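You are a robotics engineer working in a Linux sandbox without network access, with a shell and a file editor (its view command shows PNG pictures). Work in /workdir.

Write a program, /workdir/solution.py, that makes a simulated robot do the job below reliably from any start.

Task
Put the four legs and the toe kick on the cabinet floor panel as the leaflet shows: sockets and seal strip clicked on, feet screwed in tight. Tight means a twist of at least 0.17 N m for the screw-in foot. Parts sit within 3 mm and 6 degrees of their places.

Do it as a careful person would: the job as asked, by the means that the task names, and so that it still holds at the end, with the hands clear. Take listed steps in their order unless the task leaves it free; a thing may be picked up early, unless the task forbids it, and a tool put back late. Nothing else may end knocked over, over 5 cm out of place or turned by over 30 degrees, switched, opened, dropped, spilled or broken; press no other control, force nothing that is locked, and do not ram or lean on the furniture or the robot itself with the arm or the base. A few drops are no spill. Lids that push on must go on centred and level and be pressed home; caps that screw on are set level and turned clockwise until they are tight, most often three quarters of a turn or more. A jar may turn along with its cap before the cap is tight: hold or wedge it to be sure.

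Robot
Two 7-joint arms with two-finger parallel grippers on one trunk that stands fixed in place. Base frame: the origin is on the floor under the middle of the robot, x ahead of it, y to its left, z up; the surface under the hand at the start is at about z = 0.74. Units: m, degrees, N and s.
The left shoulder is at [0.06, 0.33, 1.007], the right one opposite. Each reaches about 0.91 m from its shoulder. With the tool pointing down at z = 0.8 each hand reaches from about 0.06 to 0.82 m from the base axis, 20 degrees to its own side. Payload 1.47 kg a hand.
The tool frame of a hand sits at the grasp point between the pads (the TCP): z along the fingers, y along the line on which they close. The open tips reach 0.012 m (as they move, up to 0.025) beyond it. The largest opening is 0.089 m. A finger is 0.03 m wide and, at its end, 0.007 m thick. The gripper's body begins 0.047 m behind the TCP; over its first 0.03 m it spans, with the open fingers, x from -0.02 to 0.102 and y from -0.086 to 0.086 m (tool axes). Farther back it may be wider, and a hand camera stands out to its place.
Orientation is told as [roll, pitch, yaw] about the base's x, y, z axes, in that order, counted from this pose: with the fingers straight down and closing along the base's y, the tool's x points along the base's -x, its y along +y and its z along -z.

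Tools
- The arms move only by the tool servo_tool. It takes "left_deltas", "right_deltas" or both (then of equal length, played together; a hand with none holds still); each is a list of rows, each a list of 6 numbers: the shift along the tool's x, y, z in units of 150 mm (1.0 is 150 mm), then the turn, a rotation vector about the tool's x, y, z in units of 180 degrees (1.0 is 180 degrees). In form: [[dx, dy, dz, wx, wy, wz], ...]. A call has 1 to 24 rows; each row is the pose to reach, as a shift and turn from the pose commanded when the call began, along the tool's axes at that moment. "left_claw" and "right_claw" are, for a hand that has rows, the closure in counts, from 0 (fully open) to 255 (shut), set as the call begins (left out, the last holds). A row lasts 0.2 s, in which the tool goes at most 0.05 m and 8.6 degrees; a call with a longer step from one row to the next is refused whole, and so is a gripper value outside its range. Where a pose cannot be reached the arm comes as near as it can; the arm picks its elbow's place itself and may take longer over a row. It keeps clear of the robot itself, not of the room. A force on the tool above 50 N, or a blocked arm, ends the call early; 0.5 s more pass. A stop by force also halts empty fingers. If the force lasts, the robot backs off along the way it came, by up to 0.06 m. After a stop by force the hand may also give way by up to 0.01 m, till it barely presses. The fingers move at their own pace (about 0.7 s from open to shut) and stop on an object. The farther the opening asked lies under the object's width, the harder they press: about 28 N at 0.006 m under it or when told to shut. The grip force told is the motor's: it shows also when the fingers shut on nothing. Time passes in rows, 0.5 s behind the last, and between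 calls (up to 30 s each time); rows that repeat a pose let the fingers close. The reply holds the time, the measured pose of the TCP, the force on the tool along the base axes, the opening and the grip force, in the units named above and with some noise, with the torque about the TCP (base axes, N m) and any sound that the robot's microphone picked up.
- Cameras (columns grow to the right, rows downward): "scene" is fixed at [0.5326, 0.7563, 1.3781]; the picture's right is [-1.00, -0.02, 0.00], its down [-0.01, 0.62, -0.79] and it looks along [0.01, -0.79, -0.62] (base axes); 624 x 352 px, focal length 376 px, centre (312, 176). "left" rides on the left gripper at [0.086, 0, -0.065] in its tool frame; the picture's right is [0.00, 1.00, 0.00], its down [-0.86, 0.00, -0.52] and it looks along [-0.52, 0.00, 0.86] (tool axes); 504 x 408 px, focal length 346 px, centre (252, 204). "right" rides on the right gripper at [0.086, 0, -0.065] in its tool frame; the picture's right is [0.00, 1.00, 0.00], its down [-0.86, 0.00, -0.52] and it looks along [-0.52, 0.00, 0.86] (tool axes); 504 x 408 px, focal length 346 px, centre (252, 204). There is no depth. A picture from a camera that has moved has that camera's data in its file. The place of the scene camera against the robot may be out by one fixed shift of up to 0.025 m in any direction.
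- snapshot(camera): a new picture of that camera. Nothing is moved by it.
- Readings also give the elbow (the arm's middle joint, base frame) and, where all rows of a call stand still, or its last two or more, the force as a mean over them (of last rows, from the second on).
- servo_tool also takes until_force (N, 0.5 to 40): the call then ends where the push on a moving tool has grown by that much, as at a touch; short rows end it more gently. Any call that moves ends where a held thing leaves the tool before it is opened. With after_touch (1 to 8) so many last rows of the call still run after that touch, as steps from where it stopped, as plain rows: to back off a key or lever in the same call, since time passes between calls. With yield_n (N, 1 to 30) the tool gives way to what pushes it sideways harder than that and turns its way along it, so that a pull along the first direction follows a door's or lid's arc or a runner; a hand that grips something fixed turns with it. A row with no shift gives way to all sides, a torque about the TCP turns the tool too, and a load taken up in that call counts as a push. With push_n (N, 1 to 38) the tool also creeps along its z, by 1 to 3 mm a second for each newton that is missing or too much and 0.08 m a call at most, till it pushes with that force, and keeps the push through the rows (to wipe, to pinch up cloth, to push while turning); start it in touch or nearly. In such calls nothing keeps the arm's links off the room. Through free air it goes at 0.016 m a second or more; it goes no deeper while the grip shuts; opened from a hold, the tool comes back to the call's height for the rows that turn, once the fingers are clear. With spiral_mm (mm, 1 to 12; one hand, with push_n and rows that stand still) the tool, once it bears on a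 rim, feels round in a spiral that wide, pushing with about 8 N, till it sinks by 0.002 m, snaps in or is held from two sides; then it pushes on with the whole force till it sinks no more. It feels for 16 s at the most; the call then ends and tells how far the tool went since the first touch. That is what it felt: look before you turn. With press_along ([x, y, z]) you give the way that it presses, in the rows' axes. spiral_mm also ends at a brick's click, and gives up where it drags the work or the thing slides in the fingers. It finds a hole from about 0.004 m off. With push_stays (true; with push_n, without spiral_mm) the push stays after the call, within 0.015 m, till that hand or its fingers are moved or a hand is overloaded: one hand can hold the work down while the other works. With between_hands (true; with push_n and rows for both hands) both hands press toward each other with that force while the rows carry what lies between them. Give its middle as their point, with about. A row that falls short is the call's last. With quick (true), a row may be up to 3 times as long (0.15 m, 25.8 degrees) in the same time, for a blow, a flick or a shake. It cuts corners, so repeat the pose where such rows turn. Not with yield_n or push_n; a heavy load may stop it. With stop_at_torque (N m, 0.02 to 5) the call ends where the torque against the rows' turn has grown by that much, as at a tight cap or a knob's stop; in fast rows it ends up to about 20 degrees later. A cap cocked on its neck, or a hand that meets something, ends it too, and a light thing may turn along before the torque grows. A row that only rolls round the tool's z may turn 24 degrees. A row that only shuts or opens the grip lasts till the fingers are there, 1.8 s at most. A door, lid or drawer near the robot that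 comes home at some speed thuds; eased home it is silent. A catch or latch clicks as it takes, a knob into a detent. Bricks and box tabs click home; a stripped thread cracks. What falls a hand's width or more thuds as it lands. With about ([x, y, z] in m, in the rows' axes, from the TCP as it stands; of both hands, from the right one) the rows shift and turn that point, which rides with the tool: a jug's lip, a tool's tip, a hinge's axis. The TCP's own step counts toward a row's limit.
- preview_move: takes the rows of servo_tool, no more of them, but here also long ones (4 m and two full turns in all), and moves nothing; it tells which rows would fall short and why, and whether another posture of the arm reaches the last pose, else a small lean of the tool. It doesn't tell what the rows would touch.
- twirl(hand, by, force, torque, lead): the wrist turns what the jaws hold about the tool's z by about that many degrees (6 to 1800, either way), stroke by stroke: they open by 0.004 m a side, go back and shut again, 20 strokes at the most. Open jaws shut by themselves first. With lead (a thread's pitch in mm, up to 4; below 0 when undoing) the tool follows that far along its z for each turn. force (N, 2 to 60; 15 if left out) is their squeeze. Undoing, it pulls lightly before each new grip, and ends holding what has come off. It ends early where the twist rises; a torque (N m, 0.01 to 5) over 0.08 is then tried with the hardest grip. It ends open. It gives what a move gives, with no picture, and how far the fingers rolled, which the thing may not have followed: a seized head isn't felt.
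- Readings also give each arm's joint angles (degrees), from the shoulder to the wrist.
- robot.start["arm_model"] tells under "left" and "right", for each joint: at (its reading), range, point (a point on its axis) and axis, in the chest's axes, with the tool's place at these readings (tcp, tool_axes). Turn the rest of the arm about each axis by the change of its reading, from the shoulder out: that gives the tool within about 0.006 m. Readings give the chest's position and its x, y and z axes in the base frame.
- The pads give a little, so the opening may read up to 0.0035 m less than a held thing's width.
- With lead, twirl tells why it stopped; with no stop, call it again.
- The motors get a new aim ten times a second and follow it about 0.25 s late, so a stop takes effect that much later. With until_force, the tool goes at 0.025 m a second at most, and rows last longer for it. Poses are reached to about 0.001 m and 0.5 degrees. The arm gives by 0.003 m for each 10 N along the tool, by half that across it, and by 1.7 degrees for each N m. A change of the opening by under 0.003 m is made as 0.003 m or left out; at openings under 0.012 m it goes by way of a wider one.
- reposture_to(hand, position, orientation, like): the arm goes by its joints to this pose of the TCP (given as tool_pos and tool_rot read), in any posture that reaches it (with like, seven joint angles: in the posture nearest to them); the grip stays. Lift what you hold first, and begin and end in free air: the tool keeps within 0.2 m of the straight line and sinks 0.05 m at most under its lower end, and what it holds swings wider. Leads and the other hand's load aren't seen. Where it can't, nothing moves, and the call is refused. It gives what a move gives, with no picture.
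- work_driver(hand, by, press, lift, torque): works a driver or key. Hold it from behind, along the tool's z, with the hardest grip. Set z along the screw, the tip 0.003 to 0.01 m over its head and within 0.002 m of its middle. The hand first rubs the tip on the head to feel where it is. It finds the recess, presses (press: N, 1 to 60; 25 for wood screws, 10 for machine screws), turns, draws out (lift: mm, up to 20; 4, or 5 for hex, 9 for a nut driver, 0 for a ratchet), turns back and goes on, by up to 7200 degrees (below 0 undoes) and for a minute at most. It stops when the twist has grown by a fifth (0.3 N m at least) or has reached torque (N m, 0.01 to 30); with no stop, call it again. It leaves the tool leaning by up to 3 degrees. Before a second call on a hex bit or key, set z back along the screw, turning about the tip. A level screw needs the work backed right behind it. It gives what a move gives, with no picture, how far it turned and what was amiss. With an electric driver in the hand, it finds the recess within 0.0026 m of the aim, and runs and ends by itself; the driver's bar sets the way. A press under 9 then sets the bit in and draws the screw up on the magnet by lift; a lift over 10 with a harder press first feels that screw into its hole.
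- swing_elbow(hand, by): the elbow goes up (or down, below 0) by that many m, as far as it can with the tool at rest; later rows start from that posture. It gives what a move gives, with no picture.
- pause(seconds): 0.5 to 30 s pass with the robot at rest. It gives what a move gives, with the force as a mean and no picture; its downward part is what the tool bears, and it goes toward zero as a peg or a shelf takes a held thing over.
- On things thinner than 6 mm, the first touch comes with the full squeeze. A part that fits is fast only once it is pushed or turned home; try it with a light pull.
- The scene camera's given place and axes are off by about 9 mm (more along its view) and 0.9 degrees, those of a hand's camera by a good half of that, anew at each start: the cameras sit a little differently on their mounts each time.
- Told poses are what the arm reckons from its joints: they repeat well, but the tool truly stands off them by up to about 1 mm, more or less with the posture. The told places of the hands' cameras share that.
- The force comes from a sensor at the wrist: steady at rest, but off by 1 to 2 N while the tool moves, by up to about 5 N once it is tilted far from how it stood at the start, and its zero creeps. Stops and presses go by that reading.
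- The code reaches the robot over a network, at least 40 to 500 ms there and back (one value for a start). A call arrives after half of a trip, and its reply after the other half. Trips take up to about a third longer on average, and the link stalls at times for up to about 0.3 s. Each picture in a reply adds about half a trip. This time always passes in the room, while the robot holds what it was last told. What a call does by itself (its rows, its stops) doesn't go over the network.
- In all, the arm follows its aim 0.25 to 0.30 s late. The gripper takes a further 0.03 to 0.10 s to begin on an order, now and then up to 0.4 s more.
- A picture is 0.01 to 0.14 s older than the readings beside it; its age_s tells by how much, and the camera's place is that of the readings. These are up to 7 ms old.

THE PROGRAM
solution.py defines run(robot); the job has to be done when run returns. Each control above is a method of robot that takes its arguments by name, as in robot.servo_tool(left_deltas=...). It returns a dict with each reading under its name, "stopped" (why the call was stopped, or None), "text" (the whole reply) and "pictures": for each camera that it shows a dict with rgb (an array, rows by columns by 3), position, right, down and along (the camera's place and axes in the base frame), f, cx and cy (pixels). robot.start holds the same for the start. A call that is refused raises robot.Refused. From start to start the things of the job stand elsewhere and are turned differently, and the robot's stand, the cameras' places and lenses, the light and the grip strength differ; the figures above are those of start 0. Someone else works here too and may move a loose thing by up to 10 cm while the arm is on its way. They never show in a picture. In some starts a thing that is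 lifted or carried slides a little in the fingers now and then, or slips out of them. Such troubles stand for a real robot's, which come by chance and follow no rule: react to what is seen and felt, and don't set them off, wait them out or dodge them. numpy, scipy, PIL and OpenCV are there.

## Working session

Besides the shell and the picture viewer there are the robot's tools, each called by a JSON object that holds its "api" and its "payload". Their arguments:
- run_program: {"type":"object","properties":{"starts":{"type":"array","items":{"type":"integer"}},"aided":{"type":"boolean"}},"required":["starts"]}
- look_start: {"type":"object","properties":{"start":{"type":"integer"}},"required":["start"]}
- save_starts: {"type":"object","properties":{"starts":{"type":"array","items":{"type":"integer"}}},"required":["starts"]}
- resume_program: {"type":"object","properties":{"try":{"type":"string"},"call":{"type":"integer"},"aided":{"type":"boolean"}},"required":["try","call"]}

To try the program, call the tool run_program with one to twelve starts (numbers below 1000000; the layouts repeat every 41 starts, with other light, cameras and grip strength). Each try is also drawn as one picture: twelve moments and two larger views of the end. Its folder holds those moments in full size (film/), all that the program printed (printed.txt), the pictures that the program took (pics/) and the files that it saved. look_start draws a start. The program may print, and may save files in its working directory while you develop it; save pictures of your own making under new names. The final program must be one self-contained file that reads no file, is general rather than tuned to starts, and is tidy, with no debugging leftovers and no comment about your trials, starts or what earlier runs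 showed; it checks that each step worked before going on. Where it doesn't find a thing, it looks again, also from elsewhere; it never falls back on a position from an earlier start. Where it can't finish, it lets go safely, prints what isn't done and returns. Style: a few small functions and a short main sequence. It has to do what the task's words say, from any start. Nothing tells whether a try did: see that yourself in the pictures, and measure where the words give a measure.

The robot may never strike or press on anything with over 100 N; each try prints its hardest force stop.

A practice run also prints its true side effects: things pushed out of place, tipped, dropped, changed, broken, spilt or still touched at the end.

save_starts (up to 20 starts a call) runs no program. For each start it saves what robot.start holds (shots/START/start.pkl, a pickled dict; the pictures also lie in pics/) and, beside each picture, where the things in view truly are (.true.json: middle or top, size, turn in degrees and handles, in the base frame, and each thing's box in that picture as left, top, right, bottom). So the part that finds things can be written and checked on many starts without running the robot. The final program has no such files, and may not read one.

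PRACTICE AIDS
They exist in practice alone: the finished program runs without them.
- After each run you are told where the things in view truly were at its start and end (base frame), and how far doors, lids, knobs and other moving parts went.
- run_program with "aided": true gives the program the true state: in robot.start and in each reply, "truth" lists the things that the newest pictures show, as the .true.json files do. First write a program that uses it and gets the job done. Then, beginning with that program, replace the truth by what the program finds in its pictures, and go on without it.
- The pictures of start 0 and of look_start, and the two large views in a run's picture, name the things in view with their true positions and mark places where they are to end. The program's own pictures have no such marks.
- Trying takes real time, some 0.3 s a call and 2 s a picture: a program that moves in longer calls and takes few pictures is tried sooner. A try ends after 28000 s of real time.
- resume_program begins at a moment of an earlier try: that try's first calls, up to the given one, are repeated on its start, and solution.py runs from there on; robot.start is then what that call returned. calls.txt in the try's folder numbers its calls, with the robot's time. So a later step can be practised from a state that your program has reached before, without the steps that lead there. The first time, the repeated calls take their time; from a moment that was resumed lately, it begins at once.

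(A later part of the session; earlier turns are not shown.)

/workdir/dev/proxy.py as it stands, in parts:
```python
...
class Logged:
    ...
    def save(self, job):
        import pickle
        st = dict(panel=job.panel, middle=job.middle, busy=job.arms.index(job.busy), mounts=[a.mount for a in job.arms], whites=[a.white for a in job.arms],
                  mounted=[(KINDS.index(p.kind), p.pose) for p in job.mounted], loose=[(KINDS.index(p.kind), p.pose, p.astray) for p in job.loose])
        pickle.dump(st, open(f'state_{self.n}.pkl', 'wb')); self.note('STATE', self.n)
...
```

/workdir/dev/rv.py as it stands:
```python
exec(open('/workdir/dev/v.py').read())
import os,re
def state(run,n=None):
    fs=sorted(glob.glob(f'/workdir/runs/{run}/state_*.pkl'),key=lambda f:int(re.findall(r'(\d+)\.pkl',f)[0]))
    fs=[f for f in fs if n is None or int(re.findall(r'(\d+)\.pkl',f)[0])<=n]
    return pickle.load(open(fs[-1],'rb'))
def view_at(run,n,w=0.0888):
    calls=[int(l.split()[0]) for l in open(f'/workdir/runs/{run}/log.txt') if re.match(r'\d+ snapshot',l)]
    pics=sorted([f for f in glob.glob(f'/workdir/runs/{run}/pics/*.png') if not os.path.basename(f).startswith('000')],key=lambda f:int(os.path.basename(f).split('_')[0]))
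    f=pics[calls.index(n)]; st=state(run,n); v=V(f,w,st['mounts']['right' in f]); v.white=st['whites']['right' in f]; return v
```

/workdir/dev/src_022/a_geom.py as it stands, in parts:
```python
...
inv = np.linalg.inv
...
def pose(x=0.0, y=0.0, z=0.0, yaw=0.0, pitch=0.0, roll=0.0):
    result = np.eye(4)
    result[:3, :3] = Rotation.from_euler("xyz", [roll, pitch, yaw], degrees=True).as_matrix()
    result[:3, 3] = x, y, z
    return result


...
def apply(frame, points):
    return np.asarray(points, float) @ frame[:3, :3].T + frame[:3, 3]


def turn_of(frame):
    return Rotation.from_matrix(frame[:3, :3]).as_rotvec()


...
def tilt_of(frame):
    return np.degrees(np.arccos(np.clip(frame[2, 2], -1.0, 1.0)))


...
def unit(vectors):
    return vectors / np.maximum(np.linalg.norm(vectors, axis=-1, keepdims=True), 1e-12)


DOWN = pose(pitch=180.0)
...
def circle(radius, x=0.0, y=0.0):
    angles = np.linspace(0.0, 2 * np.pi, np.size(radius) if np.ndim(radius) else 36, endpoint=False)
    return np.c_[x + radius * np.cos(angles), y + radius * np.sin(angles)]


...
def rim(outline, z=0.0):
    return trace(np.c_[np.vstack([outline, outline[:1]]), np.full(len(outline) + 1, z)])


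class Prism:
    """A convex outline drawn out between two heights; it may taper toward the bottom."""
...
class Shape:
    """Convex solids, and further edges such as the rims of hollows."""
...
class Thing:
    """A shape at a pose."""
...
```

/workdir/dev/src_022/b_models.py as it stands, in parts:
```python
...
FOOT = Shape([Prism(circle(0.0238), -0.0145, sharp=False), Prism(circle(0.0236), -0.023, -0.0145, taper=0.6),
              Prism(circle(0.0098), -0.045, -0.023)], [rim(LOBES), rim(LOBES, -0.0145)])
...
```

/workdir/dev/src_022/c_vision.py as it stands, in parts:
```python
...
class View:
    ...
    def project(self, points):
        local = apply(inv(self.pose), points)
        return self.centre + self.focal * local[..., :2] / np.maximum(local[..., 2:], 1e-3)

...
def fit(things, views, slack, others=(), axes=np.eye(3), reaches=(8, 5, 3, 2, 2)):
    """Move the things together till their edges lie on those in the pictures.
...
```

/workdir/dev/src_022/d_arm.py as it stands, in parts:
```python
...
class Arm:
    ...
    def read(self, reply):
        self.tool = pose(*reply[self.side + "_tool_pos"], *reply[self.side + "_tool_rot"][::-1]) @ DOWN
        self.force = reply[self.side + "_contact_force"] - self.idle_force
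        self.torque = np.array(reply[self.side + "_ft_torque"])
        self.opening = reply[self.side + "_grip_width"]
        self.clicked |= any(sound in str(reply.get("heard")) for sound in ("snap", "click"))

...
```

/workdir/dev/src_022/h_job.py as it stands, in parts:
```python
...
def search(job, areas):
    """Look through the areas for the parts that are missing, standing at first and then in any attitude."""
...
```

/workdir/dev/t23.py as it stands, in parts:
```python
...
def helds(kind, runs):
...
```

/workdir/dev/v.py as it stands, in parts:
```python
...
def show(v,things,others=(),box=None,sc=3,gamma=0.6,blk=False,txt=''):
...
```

View /workdir/dev/m.png

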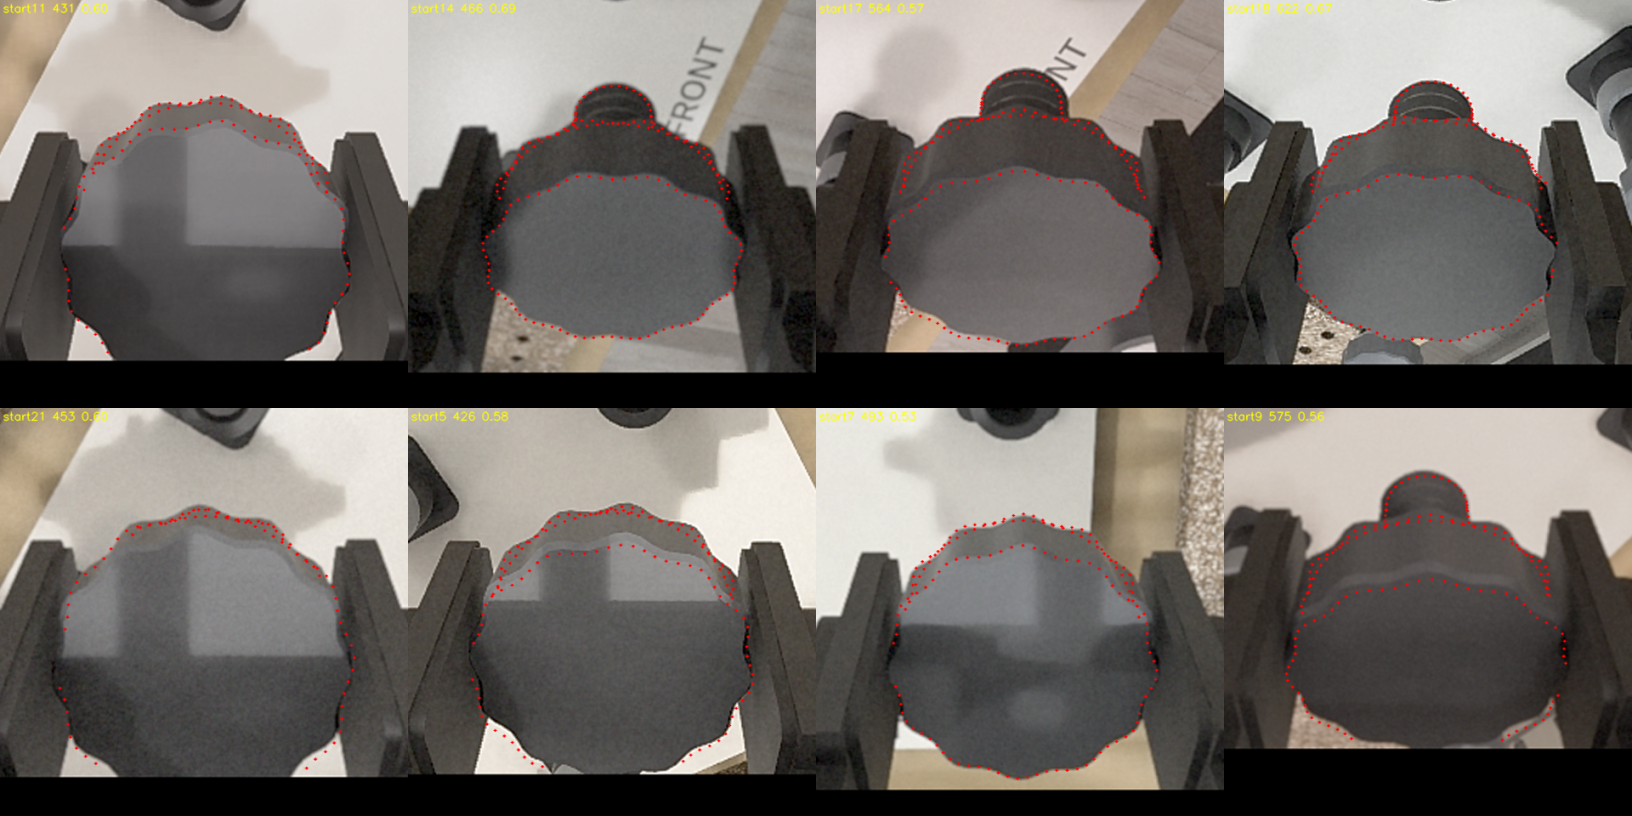

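```bash
cd /workdir; cat > dev/t26.py <<'E'
exec(open('/workdir/dev/t23.py').read().split("if __name__")[0])
runs=sorted(os.path.basename(d) for d in glob.glob('/workdir/runs/022_*'))
H=list(helds('foot',runs))
VS=[(view_at(run,n,0.0495),prior) for run,n,prior,got,s in H]
def make(R,a,cr,cz,h,sr,L):
    lob=lambda r: circle(r+a*np.cos(np.arange(96)*np.pi/4))
    return Shape([Prism(circle(R-a),-h,-cz,sharp=False),Prism(circle(R-a-cr),-cz,sharp=False),Prism(circle(R-a),-0.023,-h,taper=0.6,sharp=False),Prism(circle(sr),-L,-0.023)],[rim(lob(R-cr)),rim(lob(R),-cz),rim(lob(R),-h)])
def ev(shape,starts,first=False):
    out=[];S=[]
    for (v,prior),st in zip(VS,starts):
        c=[fit([Thing(shape,v.tool@prior@pose(yaw=y)@pose(z=dz) if first else st)],[v],(0.002,0.001,0.002,0.5,2,10),axes=v.tool[:3,:3]) for y in ((0,10,20) if first else (0,)) for dz in ((0,-0.003) if first else (0,))]
        f,s=max(c,key=lambda r:r[1]); out.append(f);S.append(s)
    return np.mean(S),out,S
if __name__=='__main__':
    p=np.array([0.0243,0.0007,0.0015,0.0015,0.0145,0.0098,0.045])
    print('old',ev(FOOT,[None]*99,True)[0])
    s,st,_=ev(make(*p),[None]*99,True); print(s)
    for it in range(3):
        for i,d in enumerate([0,0.00015,0.0003,0.0003,0.0005,0.0003,0.001]):
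            if not d: continue
            s=ev(make(*p),st)[0]
            for sg in (1,-1):
                while True:
                    q=p.copy();q[i]+=sg*d; s2=ev(make(*q),st)[0]
                    if s2>s+0.001: p,s=q,s2
                    else: break
        s,st,S=ev(make(*p),[None]*99,True); print(it,p*1000,s,np.round(np.percentile(S,[0,10,50,90]),2),flush=True)
    D=np.array([np.r_[1000*(inv(v.tool)@f-pr)[:3,3],np.degrees(turn_of(inv(v.tool)@f@inv(pr)))[:2]] for (v,pr),f in zip(VS,st)])
    print(D.mean(0),D.std(0))
    ims=[]
    for (v,pr),f,s in list(zip(VS,st,S))[::5][:8]:
        c=v.project(apply(f,[0,0,-0.005])); ims.append(show(v,[Thing(make(*p),f)],box=(c[0],c[1]-25,125),txt=f'{s:.2f}'))
    save(ims,4,0.85)
E
time python3 dev/t26.py
```

```text
old 0.62337464
0.4865137
0 [24.3  0.7  0.3  2.1 14.5 10.4 44. ] 0.6611357 [0.53 0.58 0.67 0.72]
1 [24.3  0.7  0.3  2.1 14.5 10.4 44. ] 0.6611357 [0.53 0.58 0.67 0.72]
2 [24.3  0.7  0.3  2.1 14.5 10.4 44. ] 0.6611357 [0.53 0.58 0.67 0.72]
[-1.3208 -0.1309  0.6962  0.5992  0.4668] [0.7391 0.313  0.8548 2.0636 0.2589]
real	0m51.252s
user	0m51.297s
sys	0m0.141s
```

View /workdir/dev/m.png

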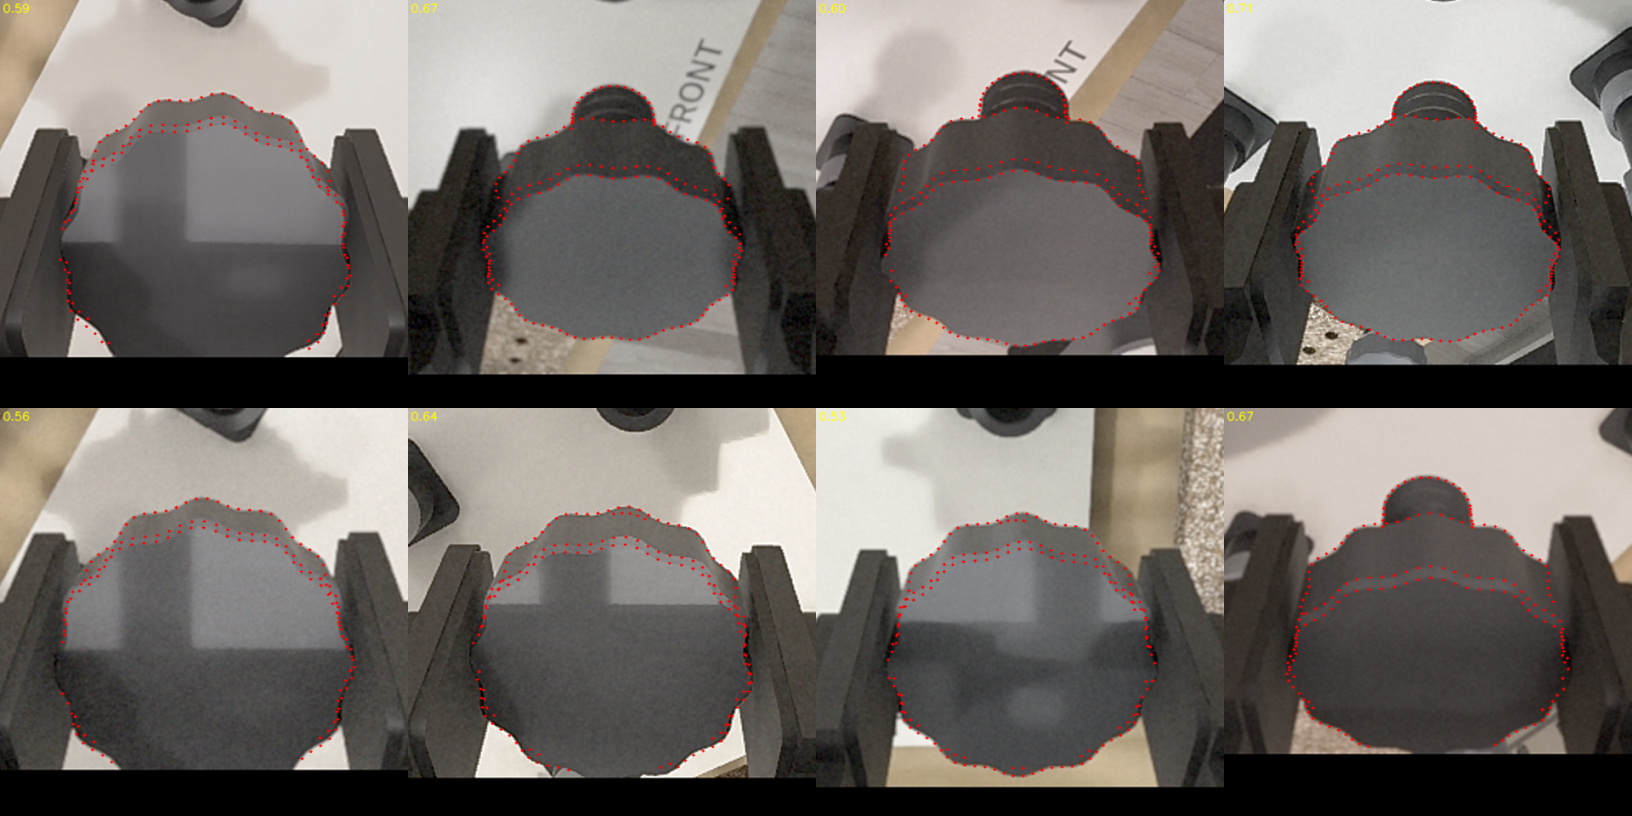

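```bash
cd /workdir; cat > dev/t27.py <<'E'
import re,glob,os,sys
from collections import defaultdict
R=defaultdict(list)
for d in sorted(glob.glob('/workdir/runs/%s_*'%sys.argv[1])):
    k=None
    for l in open(d+'/log.txt'):
        if l.startswith('# ====='):
            k=[0,0]; R[l.split()[2]].append(k)
        elif k is not None:
            if re.search(r'until_force=(3\.0|2\.5),',l): k[0]+=1
            if l.startswith('# off'): k[1]+=1
for n,v in R.items(): print(n,' '.join('%d/%d'%tuple(x) for x in v))
E
python3 dev/t27.py 022; grep -h MEND runs/022_*/log.txt; for k in "toe kick" "seal strip" foot clip; do grep -h "check $k" runs/022_*/log.txt | cut -d'[' -f2 | tr '\n' ';' | cut -c1-1500; echo; echo; done
```

```text
socket 1/5 1/2 1/3 1/5 1/4 6/30 1/3 1/5 1/3 1/3 1/5 1/5 1/2 1/5 4/18 1/4 1/4 1/3 1/2 1/5 1/5 1/6 1/3 1/5 0/0 1/2 1/3 1/3 1/4 1/2 1/5 1/3 1/4 1/3 1/2 1/3 0/0 1/4 1/4 1/3 1/2 1/4 1/4 1/3 1/4 1/3 1/4 1/2 1/2 1/5
tube 1/2 1/6 1/4 1/4 1/2 1/2 1/2 1/2 1/3 1/2 1/5 1/4 1/6 1/6 1/3 1/3 1/2 1/4 1/6 1/4 1/5 1/5 1/2 1/3 1/3 1/3 1/4 1/2 1/6 1/5 1/2 1/2 1/3 1/2 1/6 1/2 1/5 28/140 1/3 8/40 1/2 1/3 1/2 1/2 1/2 1/3 1/6 1/2
clip 1/2 1/2 1/2 1/2 1/2 1/2 1/2 1/2 1/2 1/2 1/2 1/2 1/3 1/2 1/3 1/2 1/2 1/2 1/3 1/2 1/2 0/0 1/2
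foot 0/0 1/2 1/2 1/2 1/2 1/2 4/17 1/2 1/5 1/2 1/2 1/2 3/12 1/2 1/2 1/2 1/2 1/2 1/2 1/2 1/2 1/6 0/0 1/2 1/2 1/2 1/2 1/2 1/2 1/2 1/2 1/2 3/12 1/2 1/2 1/2 1/2 1/2 3/13
handover 0/0 0/0 0/0 0/0 0/0 0/0
toe 1/2 1/2 1/2 1/2 1/2 1/2 1/2 1/2 5/23
seal 1/2 1/3 1/2 1/2 1/2 1/2 1/2 1/2 1/3
# MEND seal strip True [1.9 1.0 -0.4 | 0.3 0.0 -0.0]
# MEND socket False [-0.9 -1.2 2.5 | 2.8 -1.8 -0.0]
# MEND clip False [0.0 0.7 0.4 | -0.1 0.3 2.6]
# MEND toe kick False [-3.3 0.4 0.2 | -0.1 -0.5 0.0]
-0.1 0.8 0.5 | -0.0 -0.1 -0.2] 0.76;-1.2 -0.8 0.2 | -0.0 0.1 0.1] 0.85;0.5 -0.3 0.1 | 0.0 -0.1 0.2] 0.65;1.3 0.1 0.0 | 0.0 -0.2 0.2] 0.72;1.0 -0.8 0.6 | -0.2 -0.1 0.5] 0.85;-0.8 0.8 0.1 | -0.1 -0.0 0.2] 0.68;0.8 -0.7 0.1 | -0.1 -0.1 0.4] 0.82;-0.9 0.2 -0.2 | -0.0 0.1 0.0] 0.78;-3.3 0.4 0.2 | -0.1 -0.5 0.0] 0.73;1.0 0.6 -0.2 | 0.1 -0.2 -0.1] 0.78;


0.2 0.3 -0.2 | -0.3 -0.0 0.2] 0.94;0.2 0.8 -0.5 | 0.3 0.0 0.0] 0.91;-0.3 0.8 -0.5 | 0.3 0.1 -0.1] 0.91;0.8 -0.6 0.0 | 0.4 0.5 -0.1] 0.96;-0.3 0.5 -0.0 | 0.1 0.1 -0.1] 0.94;-0.0 0.4 -0.4 | -0.0 0.0 -0.0] 0.94;0.0 1.0 0.0 | -0.4 -0.1 0.2] 0.91;-0.4 -0.7 -0.2 | -0.2 0.0 0.1] 0.91;0.2 0.6 -0.2 | 0.3 -0.0 0.0] 0.93;-0.5 0.7 -0.2 | -0.2 -0.2 -0.1] 0.87;


0.8 -0.5 -0.3 | -0.0 -0.0 -0.7] 0.87;-0.6 0.5 -0.5 | 0.0 0.0 8.8] 0.6;-0.1 0.4 -0.5 | -0.2 0.1 -0.3] 0.59;-0.0 -0.1 -0.1 | 0.0 -0.0 90.3] 0.5;0.1 0.3 -0.5 | -0.1 -0.0 -0.1] 0.61;0.2 0.0 -0.1 | 0.0 -0.0 -89.8] 0.43;0.8 0.6 -0.2 | -0.0 -0.0 19.7] 0.5;0.5 0.3 -0.1 | -0.0 0.0 0.1] 0.51;-0.2 0.1 -0.6 | -0.2 0.1 0.2] 0.74;-0.3 0.2 -0.4 | 0.0 0.0 9.2] 0.6;-0.2 1.5 -0.2 | 0.2 -0.1 0.3] 0.48;0.2 0.3 -0.2 | 0.0 0.0 100.2] 0.54;-0.6 0.4 -0.6 | -0.2 -0.1 -0.2] 0.64;-0.5 0.3 -0.4 | -0.0 0.0 10.2] 0.45;0.2 0.0 -0.6 | 0.4 -0.3 4.1] 0.54;0.5 0.0 -0.1 | 0.0 0.0 10.1] 0.5;-0.2 0.3 -0.5 | -0.0 -0.1 -0.1] 0.56;0.0 0.3 -0.3 |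 0.0 0.0 10.1] 0.61;-0.3 0.5 -0.4 | -0.4 -0.0 0.2] 0.62;0.0 0.0 -0.4 | 0.0 -0.0 9.9] 0.58;-0.0 -0.2 -0.4 | 0.5 -0.0 -0.2] 0.62;0.3 -0.1 -0.2 | -0.0 -0.0 98.9] 0.56;-0.8 0.6 -0.3 | -0.0 -0.0 0.3] 0.46;0.3 -0.1 -0.1 | -0.0 0.0 9.0] 0.53;0.0 -0.3 -0.6 | 0.3 -0.0 0.1] 0.76;0.0 0.1 -0.6 | 0.0 -0.0 -170.5] 0.69;0.4 -0.9 -0.4 | 0.0 -0.0 0.3] 0.64;-0.2 0.0 -0.1 | -0.0 0.0 1.3] 0.57;-0.1 -0.2 -0.3 | -0.2 0.3 -0.4] 0.59;-0.5 -0.0 -0.4 | -0.0 -0.0 -170.8] 0.63;-0.7 0.7 -0.6 | -0.1 0.1 0.3] 0.63;0.1 -0.1 -0.2 | 0.0 -0.0 99.6] 0.6;-0.2 0.7 -0.4 | -0.0 0.1 -0.2] 0.6;-0.1 0.2 -0.3 | -0.0 -0.0 9.4] 0.56;-0.3 1.1 -0.1 | -0.2 0.0 -0.1] 0.49;-0.1 -0.1 -0.2 | 0.0 -0.0 0.8] 0.55;-0.1 -0.1 -0.5 | -0.1 -0.1 -0.2] 0.65;0.2 -0.7 -0.2 | 0.0 -0.0 0.4] 0.43;0.2 0.2 -0.3 | 0.1 -0.1 -0.2] 0.59;0.3 0.2 -0.0 | 0.0 -0.0 1.2] 0.56;-1.9 1.9 -0.0 | 0.0 0.0 10.3] 0.29;-0.3 0.2 -0.2 | -0.4 0.1 0.0] 0.61;0.2 -0.2 


0.2 0.2 -0.2 | 0.1 -0.1 -1.2] 0.78;-0.1 0.3 -0.2 | -0.1 -0.0 -1.8] 0.73;-0.3 0.4 0.0 | 0.0 0.0 1.5] 0.81;0.4 0.1 0.0 | 0.1 -0.0 -0.4] 0.75;0.1 0.7 0.1 | 0.0 0.0 1.1] 0.77;0.1 0.4 0.3 | 0.1 0.4 -0.6] 0.75;-0.4 -0.1 0.3 | 0.1 -0.0 1.8] 0.74;-0.5 0.4 -0.1 | 0.1 0.1 -1.4] 0.75;0.3 1.0 0.8 | -0.2 -0.1 -0.7] 0.79;0.5 0.5 -0.0 | 0.0 -0.0 -0.9] 0.74;-1.0 0.1 -0.1 | 0.1 -0.2 1.4] 0.84;0.7 -0.2 -0.2 | 0.1 0.0 0.3] 0.78;-0.0 0.5 -0.2 | 0.1 0.0 -0.3] 0.81;0.5 0.7 0.4 | 0.0 -0.1 -0.7] 0.71;0.0 0.7 0.4 | -0.1 0.3 2.6] 0.76;0.5 -0.0 -0.0 | 0.1 0.0 0.3] 0.72;-0.0 0.2 -0.1 | 0.2 0.2 -1.7] 0.73;-0.4 0.2 -0.0 | -0.1 -0.3 1.7] 0.83;-0.0 0.4 -0.1 | 0.0 -0.0 -0.1] 0.76;-0.2 0.2 -0.1 | -0.0 -0.0 -0.5] 0.71;0.6 0.6 -0.1 | 0.0 -0.0 -0.8] 0.74;-0.2 0.5 -0.1 | 0.1 0.0 1.6] 0.78;0.2 0.3 -0.1 | 0.0 -0.0 -1.4] 0.76;
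```

```bash
cd /workdir; cat > dev/t28.py <<'E'
exec(open('/workdir/dev/t26.py').read().split("if __name__")[0])
def ev2(shape,sl):
    D=[];S=[]
    for (v,prior) in VS:
        c=[fit([Thing(shape,v.tool@prior@pose(yaw=y)@pose(z=dz))],[v],sl,axes=v.tool[:3,:3]) for y in (0,10,20) for dz in (0,-0.003)]
        f,s=max(c,key=lambda r:r[1]); S.append(s)
        d=apply(f,[0,0,-0.045])-apply(v.tool@prior,[0,0,-0.045]); x=unit(v.tool[:3,0]*[1,1,0])
        D.append([1000*d@x,1000*d@v.tool[:3,1],1000*d[2],tilt_of(v.tool@DOWN)])
    D=np.array(D); print(np.round(np.mean(S),3),D.mean(0)[:3].round(2),D.std(0)[:3].round(2)); return D,np.array(S)
D,S=ev2(FOOT,(0.002,0.001,0.002,0.5,2,10)); print(D[:,0].round(1))
D,S=ev2(FOOT,(0.002,0.001,0.002,0.5,0.3,10)); print(D[:,0].round(1))
for p in ([24.3,0.7,0.3,2.1,14.5,10.4,44],[24.3,0.7,0.6,2.0,14.5,10.2,45],[24.3,0.7,0.6,2.0,14.,10.2,45],[24.3,0.7,1.0,2.0,14,10.2,45],[24.3,0.7,0.6,2.0,15,10.2,45],[24.4,0.6,0.6,2.0,14,10.2,45],[24.4,0.6,0.4,2.0,14.5,10.2,44]):
    print(p); D,S=ev2(make(*np.array(p)/1000),(0.002,0.001,0.002,0.5,0.3,10)); print(D[:,0].round(1))
print(D[:,3].round())
E
time python3 dev/t28.py
```

```text
Traceback (most recent call last):
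  File "/workdir/dev/t28.py", line 1, in <module>
    exec(open('/workdir/dev/t26.py').read().split("if __name__")[0])
    ~~~~^^^^^^^^^^^^^^^^^^^^^^^^^^^^^^^^^^^^^^^^^^^^^^^^^^^^^^^^^^^^
  File "<string>", line 1
    exec(open('/workdir/dev/t23.py').read().split("
                                                  ^
SyntaxError: unterminated string literal (detected at line 1)

real	0m0.026s
user	0m0.026s
sys	0m0.000s
```

```bash
cd /workdir; sed -i '1s/.*/exec(open("\/workdir\/dev\/t26.py").read().rsplit("if __name__",1)[0])/' dev/t28.py; time python3 dev/t28.py
```

```text
0.623 [-0.78  0.05 -0.93] [0.95 0.64 0.84]
[-0.8 -1.7 -1.3 -1.4 -0.2 -1.5 -2.2 -0.6 -0.1 -0.1 -0.7 -0.2 -0.6 -1.4 -0.9 -0.5 -1.2 -1.5 -1.3 -0.4  1.5 -0.4 -0.5 -0.3 -0.2  1.9 -0.7 -0.4 -1.2  1.6 -1.7 -1.4 -1.3 -1.3 -2.2 -1.7 -2.1]
0.547 [-1.54  0.02 -1.21] [1.   0.77 0.88]
[-0.5 -2.1 -2.4 -2.3 -1.  -2.  -3.2 -1.3 -1.4 -0.7 -1.3 -1.2 -0.5 -2.4 -2.1 -2.  -2.2 -2.5 -2.6 -1.6  0.7 -1.5 -1.9 -1.6 -0.1  0.5 -1.5 -1.7 -2.   1.1 -1.  -0.2 -2.6 -1.7 -2.3 -2.6 -3. ]
[24.3, 0.7, 0.3, 2.1, 14.5, 10.4, 44]
0.629 [-1.3   0.04 -0.83] [0.86 0.45 0.91]
[-0.3 -1.9 -2.1 -1.7 -1.1 -1.5 -2.6 -0.7 -1.  -0.5 -1.  -1.2 -2.  -1.8 -1.8 -1.4 -1.6 -1.7 -2.1 -1.3  0.5 -1.  -1.  -0.7  0.3  0.6 -1.6 -1.3 -1.8  1.1 -1.  -2.2 -1.6 -1.9 -2.6 -2.2 -2.3]
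[24.3, 0.7, 0.6, 2.0, 14.5, 10.2, 45]
0.602 [-0.9  -0.   -0.34] [0.82 0.54 0.9 ]
[ 0.  -1.5 -1.6 -1.1 -0.8 -1.  -2.4 -0.2 -0.4 -0.2 -0.8 -0.6 -1.7 -1.  -1.3 -0.8 -0.9 -1.3 -1.5 -0.9  0.6 -0.4 -0.6 -0.1 -0.5  1.3 -1.3 -1.1 -1.5  1.2 -0.7 -2.  -0.9 -1.4 -2.2 -2.  -1.7]
[24.3, 0.7, 0.6, 2.0, 14.0, 10.2, 45]
0.633 [-0.74 -0.08 -0.24] [0.78 0.4  0.89]
[ 0.1 -1.5 -1.3 -1.2 -0.5 -0.9 -2.2 -0.  -0.3 -0.1 -0.2 -0.4 -1.4 -1.  -1.  -0.6 -1.1 -1.2 -1.4 -0.7  0.7 -0.3 -0.5  0.  -0.3  1.4 -1.  -0.8 -1.3  1.1 -0.5 -1.7 -0.9 -1.1 -2.  -1.7 -1.6]
[24.3, 0.7, 1.0, 2.0, 14, 10.2, 45]
0.533 [-0.02 -0.03  0.61] [0.73 0.24 0.78]
[ 0.3 -1.  -0.8  0.6 -0.1  0.3 -1.8  0.3  0.2  0.3  0.3  0.3 -0.4 -0.2 -0.7  0.2  0.7 -0.6 -0.8 -0.1  1.3  0.1  0.8  0.7  0.4  1.5 -0.5  0.7 -0.3  1.2  0.1 -1.2  0.6 -1.  -1.2 -0.4 -0.3]
[24.3, 0.7, 0.6, 2.0, 15, 10.2, 45]
0.555 [-0.86 -0.01 -0.34] [0.79 0.53 0.88]
[-0.1 -1.5 -1.6 -0.9 -0.8 -0.9 -2.3 -0.3 -0.4 -0.4 -0.2 -0.7 -1.6 -1.  -1.4 -0.6 -1.1 -1.  -1.5 -0.8  0.5 -0.3 -0.5  0.  -0.4  1.1 -1.2 -0.8 -1.5  1.2 -0.8 -2.  -0.8 -1.5 -2.2 -1.9 -1.5]
[24.4, 0.6, 0.6, 2.0, 14, 10.2, 45]
0.629 [-0.99  0.05 -0.45] [0.83 0.44 0.87]
[-0.1 -1.7 -1.7 -1.4 -0.8 -1.1 -2.5 -0.3 -0.5 -0.3 -0.4 -0.6 -1.7 -1.3 -1.3 -0.8 -1.3 -1.3 -1.7 -1.   0.4 -0.6 -0.7 -0.3 -0.6  1.4 -1.4 -1.  -1.6  1.1 -0.8 -2.  -1.2 -1.4 -2.2 -2.  -1.9]
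[24.4, 0.6, 0.4, 2.0, 14.5, 10.2, 44]
0.582 [-1.43 -0.03 -0.88] [0.88 0.42 0.89]
[-0.4 -2.1 -2.3 -1.8 -1.1 -1.5 -2.7 -0.8 -1.2 -0.7 -1.  -0.9 -1.6 -1.9 -2.1 -1.7 -1.8 -2.  -2.2 -1.6  0.3 -1.2 -1.3 -0.8  0.1  0.6 -1.7 -1.6 -2.3  1.  -1.1 -2.4 -1.7 -2.  -2.6 -2.4 -2.4]
[21.  7.  0.  0.  7.  1.  0.  0.  1.  7.  0.  0.  7.  0.  1.  1.  0.  0.  1.  0. 21.  1.  1.  1.  0. 14.  0.  0.  0. 28. 14.  7.  0. 14.  0.  0.  0.]
real	0m28.852s
user	0m28.927s
sys	0m0.108s
```

```bash
cd /workdir; cat > dev/t29.py <<'E'
exec(open("/workdir/dev/t28.py").read().split("D,S=ev2(FOOT")[0])
sl=(0.002,0.001,0.002,0.5,0.3,10)
p=np.array([24.3,0.7,0.6,2.0,14.0,10.2,45])
import io,contextlib
def sc(p):
    with contextlib.redirect_stdout(io.StringIO()): return ev2(make(*p/1000),sl)[1].mean()
s=sc(p)
for it in range(2):
    for i,d in enumerate([0,0.1,0.15,0.25,0.3,0.2,0.6]):
        for sg in (1,-1) if d else ():
            while True:
                q=p.copy();q[i]+=sg*d; s2=sc(q)
                if s2>s+0.002: p,s=q,s2
                else: break
    print(p,s,flush=True)
D,S=ev2(make(*p/1000),sl); print(D[:,0].round(1), S.round(2))
E
time python3 dev/t29.py
```

```text
[24.3   0.7   0.6   1.75 14.   10.2  44.4 ] 0.6421011
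[24.3   0.7   0.6   1.75 14.   10.4  44.4 ] 0.6526427
0.653 [-0.64 -0.03 -0.12] [0.8  0.27 0.8 ]
[ 0.1 -1.3 -1.3 -1.  -0.5 -0.8 -2.1 -0.  -0.3 -0.1 -0.1 -0.3 -0.5 -1.  -0.9 -0.5 -1.1 -1.  -1.3 -0.5  1.1 -0.2 -0.4  0.  -0.2  1.6 -1.  -0.7 -1.3  1.1 -0.4 -1.7 -0.9 -1.1 -1.9 -1.6 -1.6] [0.73 0.59 0.64 0.67 0.7  0.66 0.62 0.59 0.59 0.61 0.61 0.55 0.68 0.7  0.76 0.71 0.64 0.71 0.68 0.74 0.6  0.69 0.69 0.7  0.64 0.64 0.65 0.63 0.63 0.66 0.52 0.69 0.68 0.63 0.61 0.64 0.66]
real	1m29.817s
user	1m29.909s
sys	0m0.088s
```

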